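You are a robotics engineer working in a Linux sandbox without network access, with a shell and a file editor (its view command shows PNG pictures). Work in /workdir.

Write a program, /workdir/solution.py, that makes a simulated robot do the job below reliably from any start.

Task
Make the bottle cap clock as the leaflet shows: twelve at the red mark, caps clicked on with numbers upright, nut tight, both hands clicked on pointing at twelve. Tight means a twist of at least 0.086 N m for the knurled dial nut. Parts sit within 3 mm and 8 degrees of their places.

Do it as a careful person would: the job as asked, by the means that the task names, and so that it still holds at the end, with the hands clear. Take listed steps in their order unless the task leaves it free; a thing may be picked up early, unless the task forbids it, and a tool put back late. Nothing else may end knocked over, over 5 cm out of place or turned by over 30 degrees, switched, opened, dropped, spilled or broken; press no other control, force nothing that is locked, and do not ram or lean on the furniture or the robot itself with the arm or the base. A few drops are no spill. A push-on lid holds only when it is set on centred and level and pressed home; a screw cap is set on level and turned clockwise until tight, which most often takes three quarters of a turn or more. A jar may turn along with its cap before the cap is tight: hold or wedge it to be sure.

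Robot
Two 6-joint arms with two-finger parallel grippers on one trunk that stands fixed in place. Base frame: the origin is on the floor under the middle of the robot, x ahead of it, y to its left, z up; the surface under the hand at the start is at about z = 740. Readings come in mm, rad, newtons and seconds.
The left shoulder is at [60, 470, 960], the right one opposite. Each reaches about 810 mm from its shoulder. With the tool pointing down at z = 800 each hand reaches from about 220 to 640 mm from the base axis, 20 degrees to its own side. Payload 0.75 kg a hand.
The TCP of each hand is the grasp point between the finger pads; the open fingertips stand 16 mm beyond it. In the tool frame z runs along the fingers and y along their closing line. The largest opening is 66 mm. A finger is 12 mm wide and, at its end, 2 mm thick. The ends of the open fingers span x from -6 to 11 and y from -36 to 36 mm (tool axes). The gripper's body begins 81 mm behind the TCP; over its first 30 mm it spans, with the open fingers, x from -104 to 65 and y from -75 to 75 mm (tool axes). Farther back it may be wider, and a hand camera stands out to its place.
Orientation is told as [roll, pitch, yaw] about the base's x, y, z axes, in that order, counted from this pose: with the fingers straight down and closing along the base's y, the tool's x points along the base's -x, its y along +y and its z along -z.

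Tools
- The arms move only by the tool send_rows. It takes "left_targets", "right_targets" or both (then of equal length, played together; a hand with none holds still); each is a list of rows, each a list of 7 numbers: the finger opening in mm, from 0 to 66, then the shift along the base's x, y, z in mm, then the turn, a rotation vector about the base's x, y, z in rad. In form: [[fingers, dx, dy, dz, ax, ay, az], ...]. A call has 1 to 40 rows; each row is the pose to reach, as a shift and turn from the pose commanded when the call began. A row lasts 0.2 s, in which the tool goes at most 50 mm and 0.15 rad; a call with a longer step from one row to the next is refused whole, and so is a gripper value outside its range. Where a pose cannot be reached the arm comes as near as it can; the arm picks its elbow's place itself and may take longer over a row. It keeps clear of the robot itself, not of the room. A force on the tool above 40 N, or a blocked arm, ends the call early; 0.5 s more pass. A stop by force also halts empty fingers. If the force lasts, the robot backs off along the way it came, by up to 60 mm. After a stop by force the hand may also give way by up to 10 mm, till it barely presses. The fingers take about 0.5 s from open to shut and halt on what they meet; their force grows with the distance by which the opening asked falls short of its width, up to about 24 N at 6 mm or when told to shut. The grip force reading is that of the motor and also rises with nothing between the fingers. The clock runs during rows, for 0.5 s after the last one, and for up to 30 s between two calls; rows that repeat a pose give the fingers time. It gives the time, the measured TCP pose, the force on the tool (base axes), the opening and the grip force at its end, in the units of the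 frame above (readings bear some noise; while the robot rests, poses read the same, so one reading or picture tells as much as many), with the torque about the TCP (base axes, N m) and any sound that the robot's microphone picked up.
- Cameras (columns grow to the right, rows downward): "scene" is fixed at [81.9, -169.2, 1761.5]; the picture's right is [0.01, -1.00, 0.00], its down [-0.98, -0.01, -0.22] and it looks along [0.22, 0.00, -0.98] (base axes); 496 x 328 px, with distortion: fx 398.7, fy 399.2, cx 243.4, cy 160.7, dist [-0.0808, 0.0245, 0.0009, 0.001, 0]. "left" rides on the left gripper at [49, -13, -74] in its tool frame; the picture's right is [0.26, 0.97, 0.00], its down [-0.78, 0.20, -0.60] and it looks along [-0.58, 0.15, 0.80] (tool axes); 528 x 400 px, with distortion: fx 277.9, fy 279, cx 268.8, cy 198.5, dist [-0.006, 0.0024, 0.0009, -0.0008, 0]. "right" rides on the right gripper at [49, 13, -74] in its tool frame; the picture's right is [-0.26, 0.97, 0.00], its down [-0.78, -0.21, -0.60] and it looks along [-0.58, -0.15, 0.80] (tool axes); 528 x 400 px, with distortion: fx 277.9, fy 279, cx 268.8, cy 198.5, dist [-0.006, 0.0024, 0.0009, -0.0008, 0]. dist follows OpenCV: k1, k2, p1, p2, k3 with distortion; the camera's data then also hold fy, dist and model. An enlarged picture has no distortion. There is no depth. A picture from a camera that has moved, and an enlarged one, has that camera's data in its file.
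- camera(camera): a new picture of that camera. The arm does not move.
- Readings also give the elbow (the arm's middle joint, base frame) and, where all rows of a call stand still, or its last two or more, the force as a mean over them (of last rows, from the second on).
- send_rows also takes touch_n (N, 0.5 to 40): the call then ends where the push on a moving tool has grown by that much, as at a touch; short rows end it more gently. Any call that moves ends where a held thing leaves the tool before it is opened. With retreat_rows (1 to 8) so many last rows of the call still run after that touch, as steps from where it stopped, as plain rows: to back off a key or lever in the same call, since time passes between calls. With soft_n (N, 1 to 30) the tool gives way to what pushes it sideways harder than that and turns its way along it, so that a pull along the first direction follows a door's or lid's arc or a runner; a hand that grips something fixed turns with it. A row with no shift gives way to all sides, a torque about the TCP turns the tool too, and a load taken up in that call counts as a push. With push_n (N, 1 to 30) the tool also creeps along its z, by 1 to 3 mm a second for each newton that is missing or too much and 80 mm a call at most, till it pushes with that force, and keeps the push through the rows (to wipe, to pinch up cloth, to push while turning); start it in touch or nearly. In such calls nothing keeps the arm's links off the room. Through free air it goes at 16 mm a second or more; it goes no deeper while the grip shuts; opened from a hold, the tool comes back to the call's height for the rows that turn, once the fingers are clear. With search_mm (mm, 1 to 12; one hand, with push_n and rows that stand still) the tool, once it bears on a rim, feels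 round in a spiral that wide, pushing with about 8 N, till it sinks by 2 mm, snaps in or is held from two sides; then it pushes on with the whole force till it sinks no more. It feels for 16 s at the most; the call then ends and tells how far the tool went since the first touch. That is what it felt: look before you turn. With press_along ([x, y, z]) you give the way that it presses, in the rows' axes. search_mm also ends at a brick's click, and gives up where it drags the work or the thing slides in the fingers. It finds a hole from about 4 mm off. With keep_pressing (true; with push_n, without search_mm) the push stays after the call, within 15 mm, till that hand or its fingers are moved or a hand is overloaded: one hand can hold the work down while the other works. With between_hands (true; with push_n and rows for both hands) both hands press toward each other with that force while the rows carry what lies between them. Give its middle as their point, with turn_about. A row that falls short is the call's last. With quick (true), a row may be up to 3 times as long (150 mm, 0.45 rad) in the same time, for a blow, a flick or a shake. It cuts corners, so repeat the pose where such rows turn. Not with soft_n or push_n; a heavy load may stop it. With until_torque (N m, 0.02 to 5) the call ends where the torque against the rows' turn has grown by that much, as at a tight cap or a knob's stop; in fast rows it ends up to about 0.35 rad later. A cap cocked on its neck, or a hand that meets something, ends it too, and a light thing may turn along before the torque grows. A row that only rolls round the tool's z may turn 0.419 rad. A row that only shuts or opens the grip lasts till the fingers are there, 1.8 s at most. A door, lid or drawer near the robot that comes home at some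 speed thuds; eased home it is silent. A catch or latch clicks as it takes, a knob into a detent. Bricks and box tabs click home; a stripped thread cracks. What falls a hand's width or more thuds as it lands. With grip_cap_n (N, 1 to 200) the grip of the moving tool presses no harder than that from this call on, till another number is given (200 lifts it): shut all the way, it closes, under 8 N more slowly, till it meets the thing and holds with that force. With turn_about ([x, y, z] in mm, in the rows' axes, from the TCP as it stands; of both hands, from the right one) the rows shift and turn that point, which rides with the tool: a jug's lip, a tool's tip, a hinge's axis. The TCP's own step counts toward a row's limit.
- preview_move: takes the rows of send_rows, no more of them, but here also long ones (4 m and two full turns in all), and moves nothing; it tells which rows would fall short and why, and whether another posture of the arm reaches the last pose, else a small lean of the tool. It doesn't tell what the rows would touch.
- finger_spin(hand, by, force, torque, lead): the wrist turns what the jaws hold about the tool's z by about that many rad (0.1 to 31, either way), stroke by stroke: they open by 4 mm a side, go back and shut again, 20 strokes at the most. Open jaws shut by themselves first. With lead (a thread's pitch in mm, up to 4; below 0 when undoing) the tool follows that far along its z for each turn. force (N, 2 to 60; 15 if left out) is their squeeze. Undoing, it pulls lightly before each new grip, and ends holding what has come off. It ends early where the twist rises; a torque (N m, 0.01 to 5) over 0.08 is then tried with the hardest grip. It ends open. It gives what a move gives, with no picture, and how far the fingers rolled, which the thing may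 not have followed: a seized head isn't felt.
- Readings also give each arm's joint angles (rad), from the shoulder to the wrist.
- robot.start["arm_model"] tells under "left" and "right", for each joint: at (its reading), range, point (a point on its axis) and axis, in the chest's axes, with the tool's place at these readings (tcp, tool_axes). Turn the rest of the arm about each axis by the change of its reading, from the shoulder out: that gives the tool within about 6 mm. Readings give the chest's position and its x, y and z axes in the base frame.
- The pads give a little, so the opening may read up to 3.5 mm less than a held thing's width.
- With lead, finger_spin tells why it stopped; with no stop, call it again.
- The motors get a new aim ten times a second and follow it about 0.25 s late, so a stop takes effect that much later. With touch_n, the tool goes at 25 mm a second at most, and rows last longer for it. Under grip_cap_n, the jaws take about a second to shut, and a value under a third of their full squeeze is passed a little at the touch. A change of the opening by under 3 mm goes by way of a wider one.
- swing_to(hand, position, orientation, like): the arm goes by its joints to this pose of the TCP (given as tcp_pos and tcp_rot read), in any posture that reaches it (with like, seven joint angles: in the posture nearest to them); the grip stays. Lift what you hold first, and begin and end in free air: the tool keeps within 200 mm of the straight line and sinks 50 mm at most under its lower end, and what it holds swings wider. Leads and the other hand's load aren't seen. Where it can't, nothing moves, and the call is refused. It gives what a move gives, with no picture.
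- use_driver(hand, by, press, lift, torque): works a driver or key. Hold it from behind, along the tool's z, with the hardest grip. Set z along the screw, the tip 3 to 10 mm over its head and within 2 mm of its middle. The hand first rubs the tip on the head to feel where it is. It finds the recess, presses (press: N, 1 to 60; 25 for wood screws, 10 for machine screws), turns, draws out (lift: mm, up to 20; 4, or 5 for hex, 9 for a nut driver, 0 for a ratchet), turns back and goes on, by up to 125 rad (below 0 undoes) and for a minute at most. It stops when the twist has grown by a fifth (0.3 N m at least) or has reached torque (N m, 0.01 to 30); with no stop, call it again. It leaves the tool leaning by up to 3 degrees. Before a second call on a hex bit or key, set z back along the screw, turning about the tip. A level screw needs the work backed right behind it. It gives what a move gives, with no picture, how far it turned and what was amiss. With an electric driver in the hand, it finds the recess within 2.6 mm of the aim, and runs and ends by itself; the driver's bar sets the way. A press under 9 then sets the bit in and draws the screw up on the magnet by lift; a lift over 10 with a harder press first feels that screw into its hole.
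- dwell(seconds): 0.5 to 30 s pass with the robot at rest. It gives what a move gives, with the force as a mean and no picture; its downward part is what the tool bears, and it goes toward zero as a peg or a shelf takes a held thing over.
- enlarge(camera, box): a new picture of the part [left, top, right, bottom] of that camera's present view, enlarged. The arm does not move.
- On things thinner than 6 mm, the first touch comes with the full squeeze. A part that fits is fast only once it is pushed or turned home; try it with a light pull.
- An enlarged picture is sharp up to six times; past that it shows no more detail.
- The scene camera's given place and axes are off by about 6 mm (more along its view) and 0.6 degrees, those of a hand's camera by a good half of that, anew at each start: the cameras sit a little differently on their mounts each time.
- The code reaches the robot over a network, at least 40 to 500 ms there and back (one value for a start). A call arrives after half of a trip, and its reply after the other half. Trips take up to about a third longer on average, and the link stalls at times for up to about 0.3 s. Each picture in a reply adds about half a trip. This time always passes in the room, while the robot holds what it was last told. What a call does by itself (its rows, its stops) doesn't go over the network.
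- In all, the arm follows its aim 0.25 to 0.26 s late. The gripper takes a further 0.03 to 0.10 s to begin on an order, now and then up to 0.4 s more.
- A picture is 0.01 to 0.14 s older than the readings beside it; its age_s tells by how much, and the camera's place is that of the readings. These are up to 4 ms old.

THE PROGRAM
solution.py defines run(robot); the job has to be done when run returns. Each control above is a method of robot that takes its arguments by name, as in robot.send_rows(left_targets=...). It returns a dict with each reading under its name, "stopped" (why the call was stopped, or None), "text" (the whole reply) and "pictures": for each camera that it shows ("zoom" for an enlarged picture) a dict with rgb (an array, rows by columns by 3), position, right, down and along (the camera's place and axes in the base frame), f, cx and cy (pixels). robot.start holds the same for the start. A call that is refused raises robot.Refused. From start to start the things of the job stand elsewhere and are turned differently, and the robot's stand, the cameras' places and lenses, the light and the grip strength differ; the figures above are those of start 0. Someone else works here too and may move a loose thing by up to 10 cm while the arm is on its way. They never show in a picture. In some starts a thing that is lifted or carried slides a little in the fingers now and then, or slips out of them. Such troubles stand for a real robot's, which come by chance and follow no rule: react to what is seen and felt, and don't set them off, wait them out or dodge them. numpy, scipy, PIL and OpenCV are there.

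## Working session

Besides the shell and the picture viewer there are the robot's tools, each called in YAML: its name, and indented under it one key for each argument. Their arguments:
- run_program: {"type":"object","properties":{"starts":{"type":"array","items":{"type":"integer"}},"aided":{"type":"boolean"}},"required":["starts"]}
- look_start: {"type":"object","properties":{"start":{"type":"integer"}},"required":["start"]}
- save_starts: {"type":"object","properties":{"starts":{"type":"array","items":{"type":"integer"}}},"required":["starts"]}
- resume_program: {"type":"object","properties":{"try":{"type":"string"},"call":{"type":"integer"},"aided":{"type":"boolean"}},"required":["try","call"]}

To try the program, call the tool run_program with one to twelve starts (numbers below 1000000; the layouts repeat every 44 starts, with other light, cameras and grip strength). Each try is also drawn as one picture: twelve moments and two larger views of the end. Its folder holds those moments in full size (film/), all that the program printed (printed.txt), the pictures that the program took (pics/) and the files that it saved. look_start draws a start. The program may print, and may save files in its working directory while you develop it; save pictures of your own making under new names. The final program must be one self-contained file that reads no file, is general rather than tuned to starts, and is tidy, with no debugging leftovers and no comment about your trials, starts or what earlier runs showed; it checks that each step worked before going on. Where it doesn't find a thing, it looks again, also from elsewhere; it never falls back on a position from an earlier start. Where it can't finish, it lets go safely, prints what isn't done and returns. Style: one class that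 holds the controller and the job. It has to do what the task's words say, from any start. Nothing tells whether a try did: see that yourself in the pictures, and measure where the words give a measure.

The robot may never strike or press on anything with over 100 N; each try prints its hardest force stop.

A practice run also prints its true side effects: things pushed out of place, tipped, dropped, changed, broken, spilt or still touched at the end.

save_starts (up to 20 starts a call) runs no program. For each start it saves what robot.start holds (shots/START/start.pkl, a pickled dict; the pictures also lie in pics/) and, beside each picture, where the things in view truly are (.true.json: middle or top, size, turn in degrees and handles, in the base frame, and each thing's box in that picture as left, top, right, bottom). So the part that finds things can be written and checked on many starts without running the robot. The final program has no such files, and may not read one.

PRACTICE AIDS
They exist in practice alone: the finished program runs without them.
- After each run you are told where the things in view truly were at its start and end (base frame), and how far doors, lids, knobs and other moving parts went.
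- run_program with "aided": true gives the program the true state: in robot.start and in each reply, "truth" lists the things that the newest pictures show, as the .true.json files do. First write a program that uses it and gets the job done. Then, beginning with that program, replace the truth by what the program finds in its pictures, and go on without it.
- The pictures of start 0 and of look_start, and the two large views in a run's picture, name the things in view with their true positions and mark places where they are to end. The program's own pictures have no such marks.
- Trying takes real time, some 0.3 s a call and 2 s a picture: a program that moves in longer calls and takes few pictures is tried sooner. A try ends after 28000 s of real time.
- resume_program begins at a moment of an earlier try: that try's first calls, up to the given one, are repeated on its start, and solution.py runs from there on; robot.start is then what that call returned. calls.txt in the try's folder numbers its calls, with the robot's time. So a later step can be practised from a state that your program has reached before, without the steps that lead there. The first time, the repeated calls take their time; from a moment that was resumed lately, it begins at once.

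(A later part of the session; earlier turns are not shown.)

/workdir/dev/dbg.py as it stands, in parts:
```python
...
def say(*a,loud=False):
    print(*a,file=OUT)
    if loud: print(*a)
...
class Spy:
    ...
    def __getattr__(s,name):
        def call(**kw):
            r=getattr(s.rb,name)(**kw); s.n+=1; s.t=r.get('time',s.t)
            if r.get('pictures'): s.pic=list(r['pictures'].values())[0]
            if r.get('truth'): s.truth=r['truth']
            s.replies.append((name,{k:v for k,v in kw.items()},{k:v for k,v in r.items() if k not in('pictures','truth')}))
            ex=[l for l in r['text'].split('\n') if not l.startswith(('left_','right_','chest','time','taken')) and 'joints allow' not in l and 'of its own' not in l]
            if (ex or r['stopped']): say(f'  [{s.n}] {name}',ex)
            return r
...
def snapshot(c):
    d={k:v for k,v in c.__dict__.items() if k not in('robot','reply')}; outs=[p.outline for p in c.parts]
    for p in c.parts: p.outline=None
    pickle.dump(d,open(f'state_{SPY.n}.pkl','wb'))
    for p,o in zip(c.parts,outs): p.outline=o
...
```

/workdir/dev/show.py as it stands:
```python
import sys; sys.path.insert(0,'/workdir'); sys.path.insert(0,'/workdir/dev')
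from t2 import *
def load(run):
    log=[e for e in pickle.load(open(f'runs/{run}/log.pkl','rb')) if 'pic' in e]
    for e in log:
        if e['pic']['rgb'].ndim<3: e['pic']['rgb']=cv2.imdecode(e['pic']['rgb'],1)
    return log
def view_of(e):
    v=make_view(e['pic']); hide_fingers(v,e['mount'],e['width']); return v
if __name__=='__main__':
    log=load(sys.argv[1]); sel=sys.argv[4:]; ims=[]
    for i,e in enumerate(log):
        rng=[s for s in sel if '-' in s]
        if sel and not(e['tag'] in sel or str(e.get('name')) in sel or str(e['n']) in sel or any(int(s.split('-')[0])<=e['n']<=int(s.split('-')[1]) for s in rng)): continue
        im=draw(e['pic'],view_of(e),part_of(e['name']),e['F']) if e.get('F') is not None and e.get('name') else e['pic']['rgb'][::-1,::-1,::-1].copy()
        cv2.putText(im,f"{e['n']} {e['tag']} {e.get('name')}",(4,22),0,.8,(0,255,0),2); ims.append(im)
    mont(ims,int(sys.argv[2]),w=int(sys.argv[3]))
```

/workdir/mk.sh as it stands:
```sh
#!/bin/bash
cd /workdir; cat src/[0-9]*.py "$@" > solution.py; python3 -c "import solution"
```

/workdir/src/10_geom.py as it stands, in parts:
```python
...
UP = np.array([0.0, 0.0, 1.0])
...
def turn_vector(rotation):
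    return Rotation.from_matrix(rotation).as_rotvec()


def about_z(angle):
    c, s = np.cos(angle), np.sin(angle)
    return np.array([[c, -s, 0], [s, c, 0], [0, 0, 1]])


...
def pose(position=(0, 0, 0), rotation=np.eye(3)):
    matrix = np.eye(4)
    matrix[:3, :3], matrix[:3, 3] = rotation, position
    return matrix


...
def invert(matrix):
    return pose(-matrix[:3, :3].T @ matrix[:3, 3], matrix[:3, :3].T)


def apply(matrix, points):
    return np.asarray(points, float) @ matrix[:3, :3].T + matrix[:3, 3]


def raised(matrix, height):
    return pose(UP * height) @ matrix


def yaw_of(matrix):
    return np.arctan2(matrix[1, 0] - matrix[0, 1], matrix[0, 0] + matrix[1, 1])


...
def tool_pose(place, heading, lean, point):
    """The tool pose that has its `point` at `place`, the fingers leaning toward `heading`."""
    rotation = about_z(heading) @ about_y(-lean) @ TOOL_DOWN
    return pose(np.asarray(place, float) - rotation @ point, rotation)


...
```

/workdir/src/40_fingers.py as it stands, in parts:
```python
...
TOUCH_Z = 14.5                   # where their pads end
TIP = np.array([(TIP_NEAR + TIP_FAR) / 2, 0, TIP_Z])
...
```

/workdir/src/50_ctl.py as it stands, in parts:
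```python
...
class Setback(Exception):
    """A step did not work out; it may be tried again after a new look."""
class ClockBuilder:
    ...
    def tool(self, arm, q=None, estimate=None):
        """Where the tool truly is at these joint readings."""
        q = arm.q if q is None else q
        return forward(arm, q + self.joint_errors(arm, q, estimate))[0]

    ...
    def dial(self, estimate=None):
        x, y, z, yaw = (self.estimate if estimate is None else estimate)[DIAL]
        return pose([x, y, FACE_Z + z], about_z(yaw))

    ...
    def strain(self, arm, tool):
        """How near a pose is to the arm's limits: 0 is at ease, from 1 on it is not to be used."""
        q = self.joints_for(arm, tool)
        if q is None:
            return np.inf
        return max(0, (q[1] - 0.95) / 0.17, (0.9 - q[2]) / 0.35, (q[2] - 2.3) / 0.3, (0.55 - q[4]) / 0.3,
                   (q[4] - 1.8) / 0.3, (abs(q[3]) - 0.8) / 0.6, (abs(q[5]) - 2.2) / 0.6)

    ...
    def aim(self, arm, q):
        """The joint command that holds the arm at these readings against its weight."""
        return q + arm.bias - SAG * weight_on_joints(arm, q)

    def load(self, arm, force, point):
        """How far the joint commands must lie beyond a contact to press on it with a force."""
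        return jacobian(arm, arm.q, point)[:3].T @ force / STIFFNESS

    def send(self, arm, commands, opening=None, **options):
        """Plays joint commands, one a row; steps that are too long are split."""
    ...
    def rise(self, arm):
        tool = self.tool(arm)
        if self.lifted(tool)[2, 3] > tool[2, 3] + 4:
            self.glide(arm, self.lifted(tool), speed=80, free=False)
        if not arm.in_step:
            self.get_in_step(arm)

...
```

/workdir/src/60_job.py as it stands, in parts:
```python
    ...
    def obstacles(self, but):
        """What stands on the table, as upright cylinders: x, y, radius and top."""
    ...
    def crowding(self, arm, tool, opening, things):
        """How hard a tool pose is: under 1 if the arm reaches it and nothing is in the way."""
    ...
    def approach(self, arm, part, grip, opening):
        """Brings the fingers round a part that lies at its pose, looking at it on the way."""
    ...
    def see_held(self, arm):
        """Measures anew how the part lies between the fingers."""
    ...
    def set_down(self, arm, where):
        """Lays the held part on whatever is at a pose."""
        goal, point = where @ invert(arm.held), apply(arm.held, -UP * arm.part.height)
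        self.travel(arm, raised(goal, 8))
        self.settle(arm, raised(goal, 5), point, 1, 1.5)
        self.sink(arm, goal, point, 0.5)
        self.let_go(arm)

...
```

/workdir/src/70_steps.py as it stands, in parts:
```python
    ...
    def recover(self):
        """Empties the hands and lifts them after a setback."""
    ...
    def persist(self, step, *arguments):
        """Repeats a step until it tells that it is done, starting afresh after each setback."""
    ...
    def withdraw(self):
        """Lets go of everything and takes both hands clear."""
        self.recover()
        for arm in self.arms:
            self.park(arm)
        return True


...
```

```bash
cd /workdir && sed -i "s/if not l.startswith(('left_','right_','chest','time','taken'))/if not l.startswith(('left_','right_','chest','time','taken','stops so far'))/" dev/dbg.py && grep -v "stops so far\|   twist" runs/019_start32/trace.txt | awk '/===== hour/,0' | cut -c1-160 | head -60; python3 dev/show.py 019_start32 3 1500 1050-1075
```

```text
1707s #1050 ===== hour hand
1707s #1050 bring [481.86 -87.44] [481.86 -42.44] 13.25 7.39
1707s #1050 plan hour hand right 0.0 -17.4
1720s #1054   seen 22 [-3.21  1.03  0.18]
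1725s #1058   seen 0 [-0.29 -0.2  -0.1 ]
1738s #1067   at grip True [ 0.64 -0.25 -0.06]
1739s #1068   width 14.0
1745s #1071   dial [-0.49  0.13  0.09]
1745s #1072   held 14.0 False [0. 0. 0.] [0. 0. 0.]
1747s #1074   dial [-0.24  0.1  -0.  ]
1747s #1075   held 14.0 False [0. 0. 0.] [0. 0. 0.]
1755s #1080   hover True [ 0.12  0.02 14.28]
1755s #1080 SETBACK the hour hand lies askew between the fingers
1764s #1084    down [0.14 0.82 1.84]
1766s #1085    down [1.09 1.03 0.24]
1772s #1089 bring [480.9  -87.23] [480.9  -42.23] 13.43 7.74
1772s #1089 plan hour hand right 0.0 -17.21
1775s #1091   seen 22 [ 0.34  0.05 -0.29]
1778s #1094   seen 0 [-0.09  0.   -0.1 ]
1780s #1095   at grip True [-0.32 -0.58 -0.59]
1781s #1096   width 14.0
1787s #1099   dial [-0.06  0.11 -0.02]
1787s #1100   held 14.0 False [0. 0. 0.] [0. 0. 0.]
1790s #1102   dial [-0.03  0.02  0.1 ]
1790s #1103   held 14.0 False [0. 0. 0.] [0. 0. 0.]
1796s #1107   hover True [ 0.2   0.14 14.61]
1796s #1107 SETBACK the hour hand lies askew between the fingers
1805s #1111    down [1.84 0.87 3.42]
1807s #1112    down [1.17 0.44 0.26]
1813s #1116 bring [480.77 -87.14] [480.77 -42.14] 13.44 7.78
1813s #1116 plan hour hand right 0.0 -14.9
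1816s #1118   seen 22 [-0.77 -0.31 -0.03]
1819s #1121   seen 0 [-0.22  0.12 -0.12]
1819s #1121   at grip True [-0.04  0.01 -0.01]
1821s #1122   width 14.0
1827s #1125   dial [-0.03  0.06 -0.2 ]
1827s #1126   held 14.0 True [ 0.05 -0.08 -0.06] [-0.15  0.23  1.36]
1830s #1129   dial [ 0.01  0.07 -0.13]
1830s #1130   held 14.0 False [0. 0. 0.] [0. 0. 0.]
1838s #1135   hover True [-0.08 -0.15 14.42]
1840s #1136    down [ 1.34 -0.19  7.86]
1842s #1137    down [-0.07  0.11  2.26]
1844s #1138    down [ 0.25 -0.47  0.72]
1847s #1142   result [0.02 0.22 0.63] [-0.76 -0.47  1.09] True
1847s #1142 ===== minute hand
1847s #1142 bring [480.68 -87.17] [480.68 -42.17] 13.47 7.82
1847s #1142 plan minute hand right 0.0 -17.47
1852s #1144   seen 22 [-2.4   0.51 -0.14]
1857s #1148   seen 0 [-0.2   0.39  0.79]
1862s #1151   at grip True [0.13 0.1  0.19]
1864s #1152   width 14.0
1869s #1155   dial [-0.01  0.03  0.09]
1869s #1156   held 14.0 False [0. 0. 0.] [0. 0. 0.]
1876s #1161   dial [0.01 0.05 0.06]
1876s #1162   held 14.0 False [0. 0. 0.] [0. 0. 0.]
1893s #1174   hover False [-0.06 -0.45  9.38]
1893s #1174 SETBACK the minute hand lies askew between the fingers
1902s #1178    down [-2.   -0.67  1.89]
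1904s #1179    down [ 0.16 -1.08  0.28]
1910s #1183 bring [480.66 -87.14] [480.66 -42.14] 13.47 7.82
```

View /workdir/v/a.png

```text
read_image /workdir/v/a.png failed: ret.returncode=1, ret.stderr=b'convert: the picture is 4500x2266 pixels; each side may be at most 4096\n'
```

```bash
cd /workdir && python3 dev/show.py 019_start32 3 520 1054 1058 1072 1075 1126 1130 1144 1156 1162
```

```text
(no output)
```

View /workdir/v/a.png

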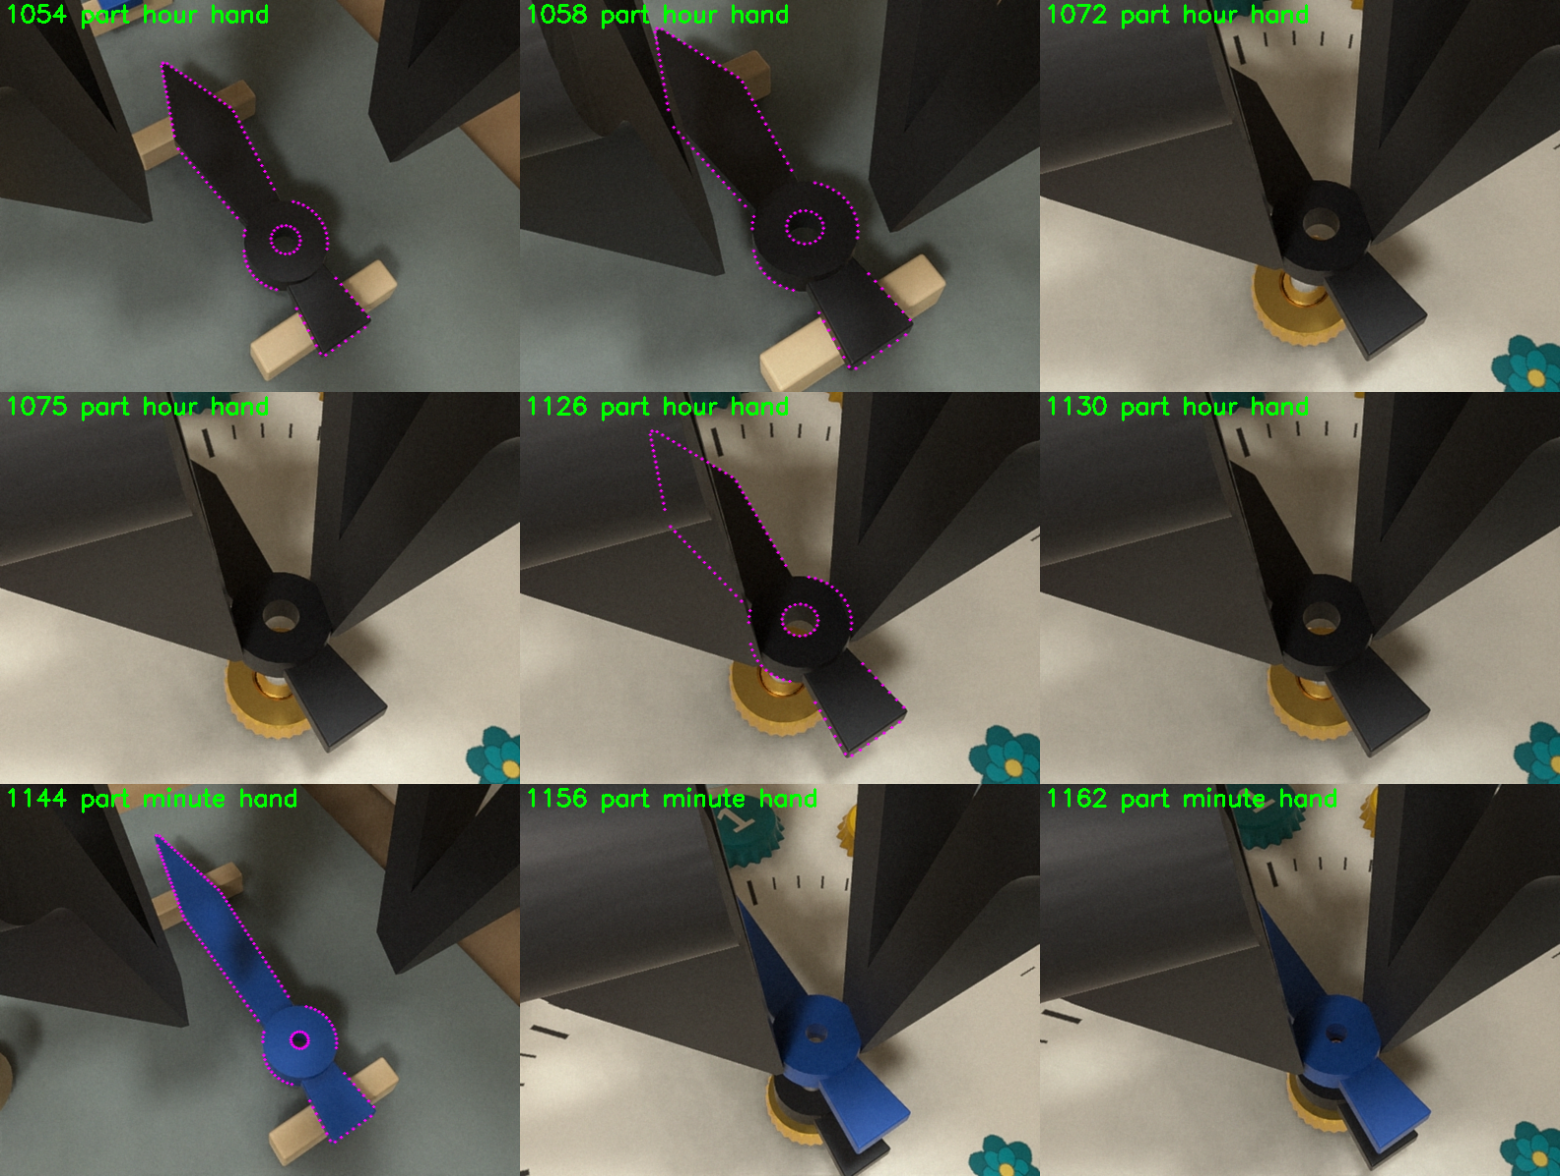

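```bash
cd /workdir && grep -v "stops so far\|   twist" runs/019_start16/trace.txt | awk '/===== cap 12/,0' | cut -c1-200 | head -100; python3 dev/show.py 019_start16 4 400 102-135 209-265
```

```text
178s #102 ===== cap 12
178s #102 bring [371.78 -29.09] [371.78 -29.09] 0.0 0.0
178s #102 plan cap 12 left 0.5 -104.95
189s #105   seen 22 [1.86 2.87 0.19]
194s #110   seen 0 [-0.24  0.17  0.13]
197s #112   at grip True [-0.4  -0.03 -0.5 ]
198s #113   width 0.0
198s #113 SETBACK the fingers did not close well on the cap 12
202s #115 bring [371.78 -29.09] [371.78 -29.09] 0.0 0.0
202s #115 plan cap 12 left 0.5 -105.37
204s #117   seen 22 [-2.73 -1.88 -0.11]
208s #121   seen 0 [ 0.37  0.3  -0.28]
210s #122   at grip True [-0.51  0.21 -0.3 ]
211s #123   width 28.9
211s #123 SETBACK the fingers did not close well on the cap 12
214s #125 bring [371.78 -29.09] [371.78 -29.09] 0.0 0.0
214s #125 plan cap 12 left 0.5 -100.07
217s #127   seen 22 [ 0.08 -0.19  0.32]
223s #132   seen 0 [-0.28  0.47 -0.15]
224s #133   at grip True [0.48 0.06 0.4 ]
225s #134   width 30.0
233s #137   dial [-0.8   0.5  -0.01]
233s #138   held 30.0 True [ 0.75 -0.44  0.85] [-0.69 -2.55 -0.58]
238s #142   dial [-0.43  0.26  0.  ]
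238s #143   held 30.0 True [ 0.05 -0.04 -0.06] [-0.1   0.06 -0.06]
238s #143   hover True [-0.45 -0.23  4.55]
240s #144    down [ 0.02 -1.2   2.94]
241s #145    down [-0.09 -1.18  2.73]
243s #146    down [ 0.   -1.18  2.74]
244s #147    push 5 [-0.32 -0.84  2.75]
246s #148    push 9 [-0.61 -0.27  2.05]
  [149] send_rows ['heard: snap']
247s #149    push 13 [-0.41 -0.4   1.65]
250s #153   result [-0.34  0.23  0.86] [-0.18  0.55  0.35] True
250s #153 ===== cap 1
250s #153 bring [369.4  -27.26] [369.4  -27.26] 0.0 0.0
250s #153 plan cap 1 right 0.0 35.05
260s #157   seen 22 [-0.96 -0.87  1.66]
264s #160   seen 0 [ 0.22 -0.02  0.57]
266s #162   at grip True [-0.04 -0.01  0.27]
268s #163   width 30.5
273s #166   dial [ 0.04 -0.32  0.5 ]
273s #167   held 30.5 True [-0.63 -0.14  0.58] [ 0.52  1.31 -0.02]
285s #177   dial [-0.19 -0.29  0.25]
285s #178   held 30.5 True [-0.01 -0.    0.02] [0.05 0.14 0.07]
293s #184   hover True [ 0.14 -0.21  5.07]
295s #185    down [0.02 0.28 2.95]
297s #186    down [0.74 1.6  2.46]
298s #187    down [1.31 1.61 1.83]
300s #188    push 5 [0.25 0.43 2.  ]
301s #189    push 9 [0.29 0.5  1.14]
302s #190    push 13 [0.3  0.71 0.45]
305s #194   result [ 0.05  0.17 -0.89] [-0.62  0.15 -0.47] False
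318s #202    down [1.65 1.85 3.2 ]
319s #203    down [1.31 2.16 0.92]
  [204] send_rows ['heard: snap']
321s #204    down [1.31 1.8  1.17]
323s #205    down [1.57 1.62 1.29]
326s #209   result [-0.07  0.36 -0.41] [-0.8   0.43 -0.55] True
326s #209 ===== cap 2
326s #209 bring [369.16 -28.07] [369.16 -28.07] 0.0 0.0
326s #209 plan cap 2 left 0.5 -95.0
337s #213   seen 22 [-0.73  2.05  1.13]
341s #216   seen 0 [-0.02  0.43 -0.23]
343s #218   at grip True [-0.21  0.33  0.15]
345s #219   width 29.7
  [220] send_rows ['stopped in row 4 (left hand): the held thing left the tool; the commanded pose is now the measured one']
346s #220 SETBACK stopped in row 4 (left hand): the held thing left the tool; the commanded pose is now the measured one
356s #227 survey left [440.46 141.75 776.89] []
366s #230 bring [370.02 -27.58] [370.02 -27.58] 0.0 0.0
366s #230 plan cap 2 left 0.5 -116.89
377s #233   seen 22 [1.56 1.12 0.62]
390s #244   seen 0 [0.18 1.01 0.88]
394s #247   at grip True [ 0.33 -0.45  0.06]
  [248] send_rows ['stopped in row 3 (left hand): the held thing left the tool; the commanded pose is now the measured one']
396s #248 SETBACK stopped in row 3 (left hand): the held thing left the tool; the commanded pose is now the measured one
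400s #251 bring [370.02 -27.58] [370.02 -27.58] 0.0 0.0
400s #251 plan cap 2 left 0.5 -117.36
404s #254 SETBACK the cap 2 is not where it was
414s #260 survey left [438.46 145.42 776.98] []
423s #263 bring [368.21 -26.61] [368.21 -26.61] 0.0 0.0
423s #263 plan cap 2 left 0.5 -119.06
434s #266 SETBACK the cap 2 is not where it was
444s #272 survey left [424.71 145.18 777.01] ['cap 2']
447s #275 survey left [428.21 103.39 764.51] ['cap 2']
451s #277 survey left [428.21 213.39 764.51] ['cap 2']
454s #280 survey left [363.21 103.39 764.51] ['cap 2']
458s #282 survey left [363.21 213.39 764.51] ['cap 2']
460s #284 survey left [293.21 103.39 764.51] ['cap 2']
463s #287 survey left [293.21 213.39 764.51] ['cap 2']
467s #289 survey left [428.21 293.39 764.51] ['cap 2']
469s #291 survey left [363.21 293.39 764.51] ['cap 2']
476s #294 survey right [428.21 -26.61 764.51] ['cap 2']
478s #297 survey right [363.21 -26.61 764.51] ['cap 2']
488s #300 survey left [238.21 103.39 764.51] ['cap 2']
491s #302 survey left [293.21 293.39 764.51] ['cap 2']
493s #304 survey left [238.21 213.39 764.51] ['cap 2']
501s #308 survey right [293.21 -26.61 764.51] ['cap 2']
509s #311 survey left [238.21 293.39 764.51] ['cap 2']
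517s #314 survey right [238.21 -26.61 764.51] ['cap 2']
```

View /workdir/v/a.png

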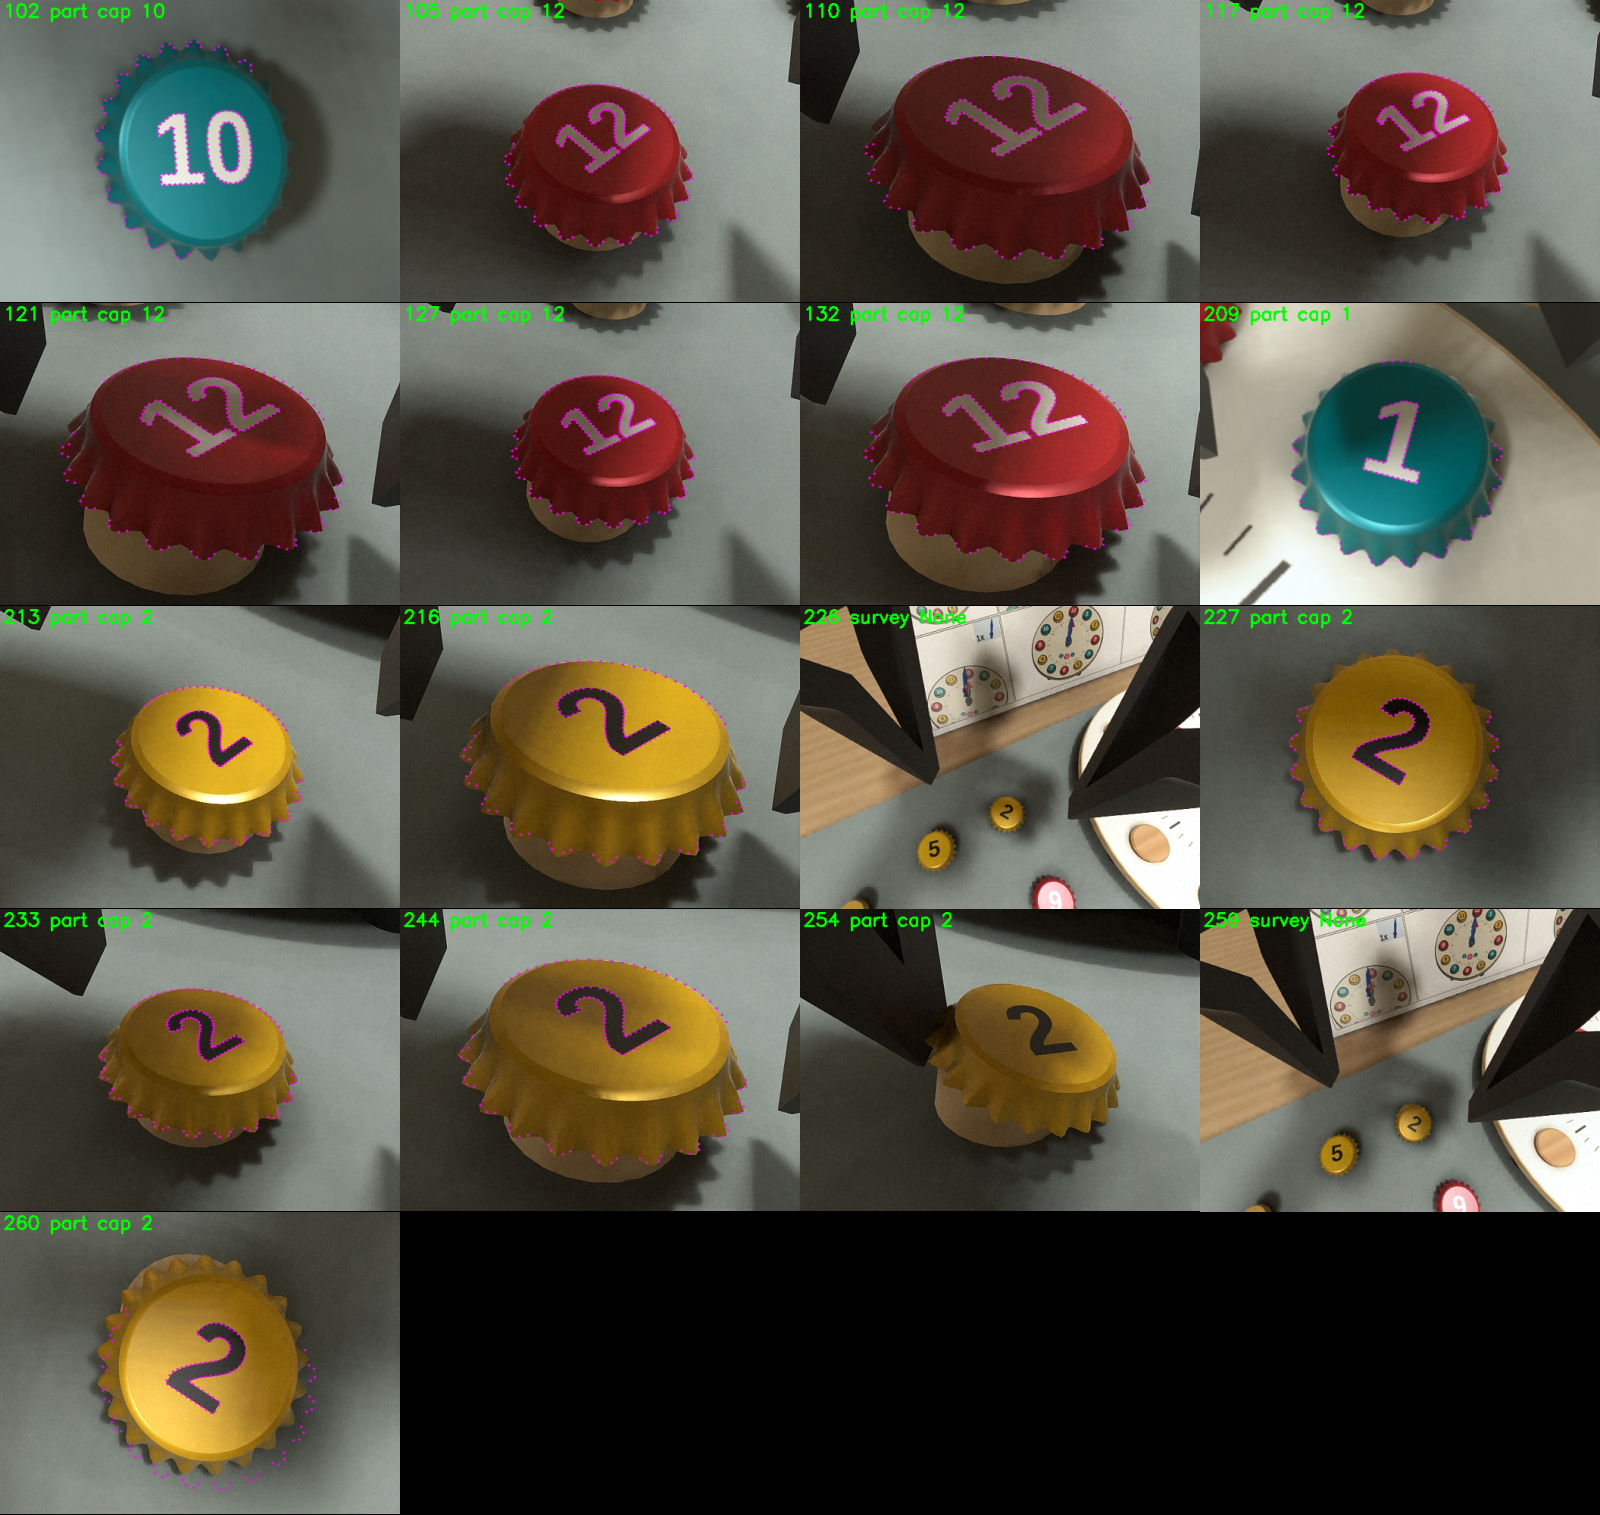

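```bash
cd /workdir && grep -v "stops so far\|   twist" runs/019_start10/trace.txt | awk '/===== cap 12/,0' | cut -c1-200 | head -14;  grep -v "stops so far\|   twist" runs/019_start20/trace.txt | awk '/===== cap 12/,0' | cut -c1-200 | head -150 | grep -v "down\|dial \[" ; python3 dev/show.py 019_start10 4 400 98-128
```

```text
178s #98 ===== cap 12
178s #98 bring [430.97 -58.65] [430.97 -58.65] 0.23 0.23
178s #98 hand over cap 12 left 0.3 0
189s #101   seen 22 [-1.19  0.43 -0.15]
193s #105   seen 0 [-0.14  0.3   0.46]
195s #106   at grip True [ 0.19  0.31 -0.49]
196s #107   width 4.6
196s #107 SETBACK the fingers did not close well on the cap 12
199s #109 bring [430.97 -58.65] [430.97 -58.65] 0.23 0.23
199s #109 hand over cap 12 left 0.3 0
203s #112 SETBACK the cap 12 is not where it was
212s #118 survey left [422.04 179.82 776.38] ['cap 12']
215s #121 survey left [425.97 181.35 763.88] ['cap 12']
218s #124 survey left [355.97 181.35 763.88] ['cap 12']
217s #128 ===== cap 12
217s #128 bring [457.27 -79.33] [452.27 -84.33] 6.16 0.71
217s #128 hand over cap 12 left 0.4 0
222s #130   seen 22 [-0.03  1.13 -0.41]
227s #135   seen 0 [-0.4   0.13  0.15]
229s #136   at grip True [-0.38 -0.15 -0.31]
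230s #137   width 31.1
258s #156 bring [457.1  -79.13] [452.1  -84.13] 6.17 0.71
258s #156 plan cap 12 right 0.0 35.34
268s #160   seen 22 [ 0.93 -0.79 -6.09]
272s #163   seen 0 [ 0.2  -0.55 -0.29]
273s #164   at grip True [-0.    0.59 -0.39]
274s #165   width 31.3
279s #169   held 31.3 True [-0.14 -0.69  1.48] [ 0.52 -2.93 -0.14]
282s #173   held 31.3 True [ 0.02 -0.05  0.13] [ 0.12 -0.32 -0.12]
284s #175   hover True [ 0.37 -0.12  6.28]
290s #179    push 5 [1.83 0.72 2.62]
292s #180    push 9 [1.82 0.73 2.62]
293s #181    push 13 [1.84 0.61 2.64]
296s #185   result [-1.44 -0.02  1.69] [ 0.08 -1.6   2.77] False
305s #191    push 8 [ 0.18 -0.64 -0.95]
  [192] send_rows ['heard: snap']
306s #192    push 14 [-0.2  -1.02 -1.86]
309s #196   result [-0.92 -0.06  0.59] [ 1.01 -1.31  2.98] True
309s #196 ===== cap 1
309s #196 bring [456.57 -78.74] [451.57 -83.74] 6.19 0.71
309s #196 plan cap 1 right 0.0 34.62
314s #199   seen 22 [-0.94 -0.96  0.89]
318s #203   seen 0 [-0.09  0.03  0.15]
318s #203   at grip True [-0.26  0.11 -0.41]
319s #204   width 30.4
327s #208   held 30.4 True [-0.26 -0.12  0.  ] [-0.8   1.1   0.01]
330s #212   held 30.4 True [-0.01 -0.    0.02] [0.08 0.03 0.02]
332s #213   hover True [ 0.15 -0.04  5.51]
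338s #217    push 5 [0.48 1.57 1.96]
  [218] send_rows ['heard: snap']
339s #218    push 9 [0.31 1.1  0.73]
342s #222   result [-0.15  0.23  0.29] [-0.76  0.81 -0.07] True
342s #222 ===== cap 2
342s #222 bring [457.27 -78.95] [452.27 -83.95] 6.53 0.71
342s #222 hand over cap 2 left 0.4 0
353s #226   seen 22 [-0.65  0.24  0.24]
356s #229   seen 0 [-0.07 -0.02  0.3 ]
356s #229   at grip True [-0.03 -0.16 -0.33]
357s #230   width 31.1
  [234] send_rows ['stopped in row 7 (left hand): the held thing left the tool; the commanded pose is now the measured one']
365s #234 SETBACK stopped in row 7 (left hand): the held thing left the tool; the commanded pose is now the measured one
379s #241 survey right [417.37 -78.81 776.26] ['cap 2']
381s #244 survey right [382.52 -78.46 763.76] []
384s #246 dial? [(4, 68), (1, 20), (8, 95), (4, 16), (3, 107)]
384s #246 dial moved [-31.18  55.95   0.22] -98.88 [(56, 60), (14, 20), (81, 81), (11, 13), (85, 88)]
384s #246 bring [426.39 -22.46] [426.39 -47.46] 8.5 2.5
384s #246 plan cap 2 left 0.15 -72.76
392s #249   seen 22 [ 0.44 -1.66  0.08]
407s #262   seen 0 [-0.06  0.37  0.26]
422s #274   at grip False [ 0.09 -1.19  1.18]
423s #275   width 30.2
428s #279   held 30.2 True [0.21 0.9  1.45] [-0.65 -0.82 -0.02]
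433s #285   held 30.2 True [-0.02 -0.03  0.05] [-0.03  0.1   0.03]
439s #290   hover True [-0.02  0.1   4.6 ]
445s #294    push 5 [-0.67 -0.77  1.92]
446s #295    push 9 [-0.83 -0.42  1.78]
448s #296    push 13 [-0.84 -0.35  1.59]
451s #300   result [-0.24  0.66  1.78] [-0.31  0.23  0.38] False
467s #307    push 8 [0.53 1.43 0.32]
  [308] send_rows ['heard: snap']
468s #308    push 14 [ 0.52  0.97 -0.58]
471s #312   result [-0.35  0.15  0.15] [ 0.1  -0.76  0.22] True
471s #312 ===== cap 3
471s #312 bring [423.78 -22.54] [423.78 -47.54] 9.52 2.97
471s #312 plan cap 3 right 0.0 52.53
476s #315   seen 22 [-0.59  0.19  0.15]
481s #319   seen 0 [0.08 0.15 0.38]
489s #326   at grip True [ 0.42 -0.12 -0.75]
490s #327   width 30.4
499s #331   held 30.4 True [ 0.39 -0.64 -0.26] [-0.28 -0.18  0.01]
502s #335   held 30.4 True [ 0.01 -0.   -0.03] [-0.01 -0.06 -0.04]
516s #347   hover False [ 0.17 -0.7   6.17]
522s #351    push 5 [0.84 0.47 1.35]
524s #352    push 9 [0.83 0.26 1.44]
  [353] send_rows ['heard: snap']
525s #353    push 13 [ 0.45 -0.22  0.46]
528s #356 dial moved [-2.3  -0.54  0.1 ] -98.75 [(31, 39), (14, 15), (62, 62), (10, 10), (18, 46)]
528s #357   result [-0.04  0.28  0.34] [-0.18 -0.56 -0.47] True
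528s #357 ===== cap 4
528s #357 bring [421.43 -24.85] [421.43 -54.85] 8.08 3.0
528s #357 SETBACK no arm can carry the cap 4 to its place
532s #359 bring [421.43 -24.85] [421.43 -54.85] 8.08 3.0
532s #359 SETBACK no arm can carry the cap 4 to its place
536s #361 bring [421.43 -24.85] [421.43 -54.85] 8.08 3.0
536s #361 SETBACK no arm can carry the cap 4 to its place
539s #362 bring [421.43 -24.85] [421.43 -54.85] 8.08 3.0
539s #362 SETBACK no arm can carry the cap 4 to its place
541s #363 bring [421.43 -24.85] [421.43 -54.85] 8.08 3.0
541s #363 SETBACK no arm can carry the cap 4 to its place
543s #364 bring [421.43 -24.85] [421.43 -54.85] 8.08 3.0
543s #364 SETBACK no arm can carry the cap 4 to its place
546s #365 bring [421.43 -24.85] [421.43 -54.85] 8.08 3.0
546s #365 SETBACK no arm can carry the cap 4 to its place
549s #366 bring [421.43 -24.85] [421.43 -54.85] 8.08 3.0
549s #366 SETBACK no arm can carry the cap 4 to its place
551s #367 bring [421.43 -24.85] [421.43 -54.85] 8.08 3.0
551s #367 SETBACK no arm can carry the cap 4 to its place
```

View /workdir/v/a.png

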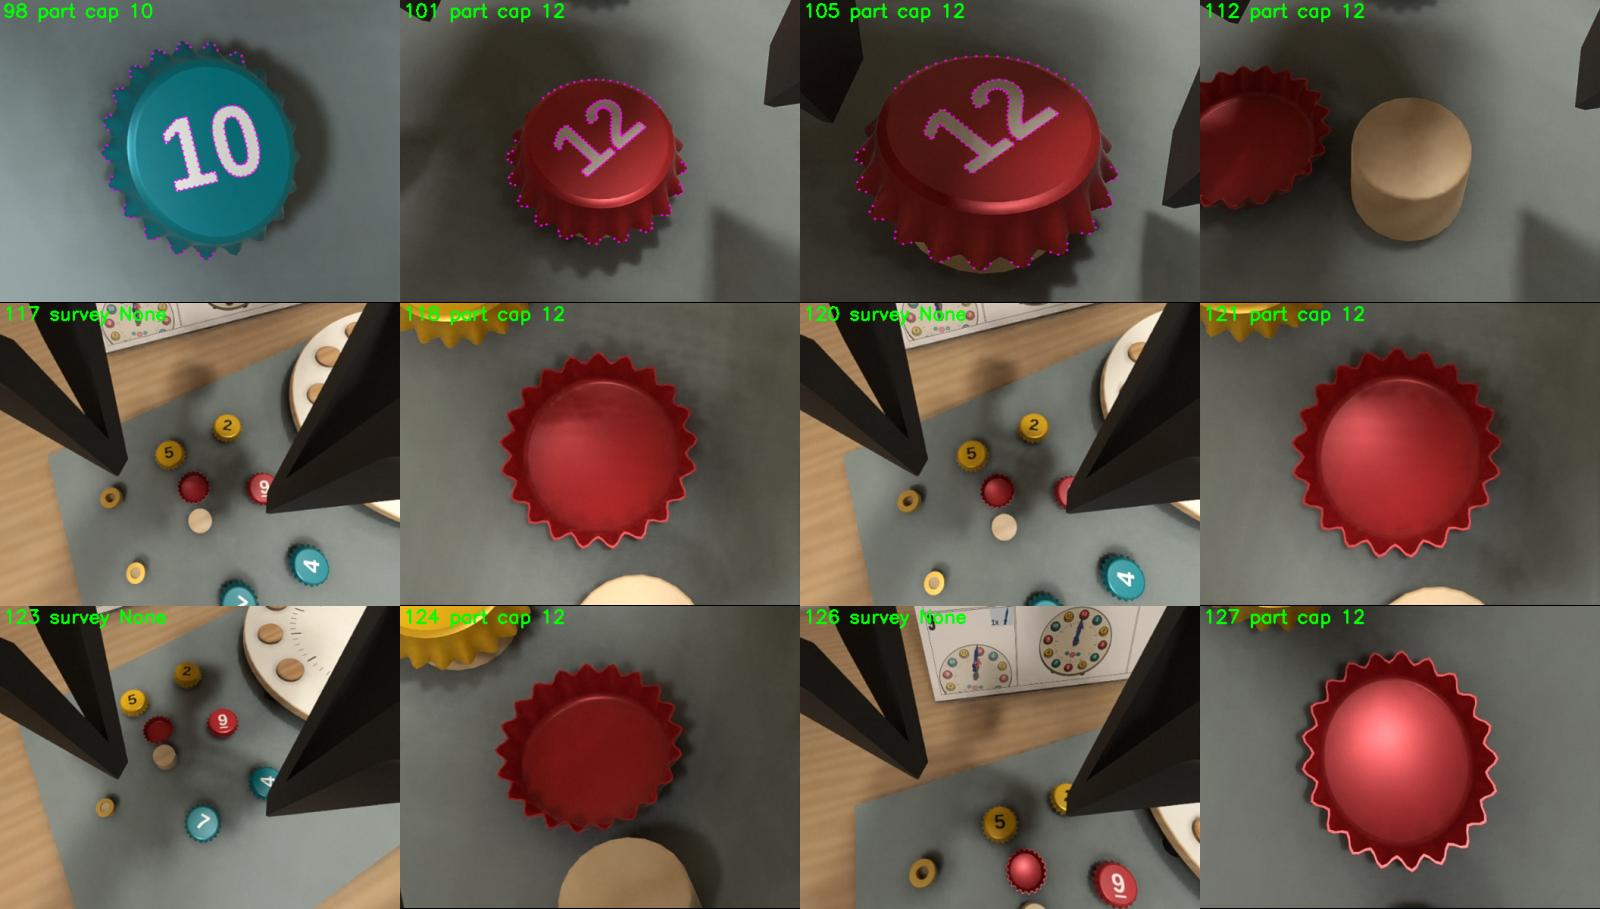

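```bash
cd /workdir && cat > dev/g1.py <<'EOF'
def body(c,rb):
    st=int(os.getcwd().split('start')[-1]) if 'start' in os.getcwd() else int(_time.time())
    rng=np.random.default_rng(st)
    c.persist(c.prepare); snapshot(c)
    flat=st%2
    def trial(cap,depth,lean,off,load,where):
        things=c.obstacles(cap); opts=[]
        for arm in c.arms:
            for h in np.arange(24)*np.pi/12:
                g=tool_pose(-UP*(depth-(4.95-off)*abs(np.sin(lean))),h,lean,np.array([TIP[0]+off*np.clip(lean/0.3,-1,1),0,TOUCH_Z]))
                g0=raised(g,depth-5.6)
                w=max(c.crowding(arm,cap.pose@g0,41,things), c.strain(arm,where@g) if where is not None else 0)
                if w<0.7: opts.append((arm,g))
        if not opts: return None
        arm,g=opts[rng.integers(len(opts))]
        c.approach(arm,cap,g,41.4)
        gap=apply(c.tool(arm),TIP)-apply(cap.pose@g,TIP); t0=c.tool(arm)
        held=invert(c.tool(arm))@cap.pose
        c.send(arm,[c.aim(arm,arm.q)+c.load(arm,-UP*load,TIP)]*3,0)
        w=arm.width; mv=apply(c.tool(arm),TIP)-apply(t0,TIP)
        say('TRIAL',cap.name,arm.name,'flat' if cap.pose[2,3]>c.dial()[2,3] else 'post',f'd {depth} l {lean} o {off} f {load} gapz {gap[2]:.2f} w {w} dz {mv[2]:.2f}')
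        if w<27: raise Setback('bad')
        arm.part,arm.held,arm.taken_from,cap.pose=cap,held,cap.pose,None
        c.rise(arm); ok=c.see_held(arm); ch=invert(held)@arm.held
        say('HELD',ok,arm.width,ch[:3,3],turn_vector(ch[:3,:3])*57.3)
        c.set_down(arm,arm.taken_from if where is None else where)
        return True
    caps=c.parts[:12]
    if not flat:
        for k in range(30):
            cap=caps[k%12]
            if cap.pose is None: continue
            try: trial(cap,rng.choice([5.6,6.6,7.6]),rng.choice([0.3,0.55]),rng.choice([3.5,2.0,4.9]),0,None)
            except Setback as e:
                say('FAIL',e); c.recover()
    else:
        n=0
        for cap in [caps[k] for k in (1,9,10,4,11,7)]:
            spot=c.dial()[:3,3]+about_z(n*1.05+2)[:,0]*50+6*UP; n+=1
            try:
                if not trial(cap,7,0.3,3.5,0,pose(spot,cap.pose[:3,:3])): continue
                for k in range(7):
                    cap.pose=pose([*cap.pose[:2,3],spot[2]],about_z(yaw_of(cap.pose)))
                    trial(cap,rng.choice([5.0,5.6,6.2]),rng.choice([0.3,0.55]),rng.choice([3.5,4.9]),rng.choice([0,6]),None)
            except Setback as e:
                say('FAIL',e); c.recover()
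            if SPY.t>1300: break
    c.withdraw()
EOF
./mk.sh dev/dbg.py dev/g1.py; rm -f trace.txt
```

```text
(no output)
```

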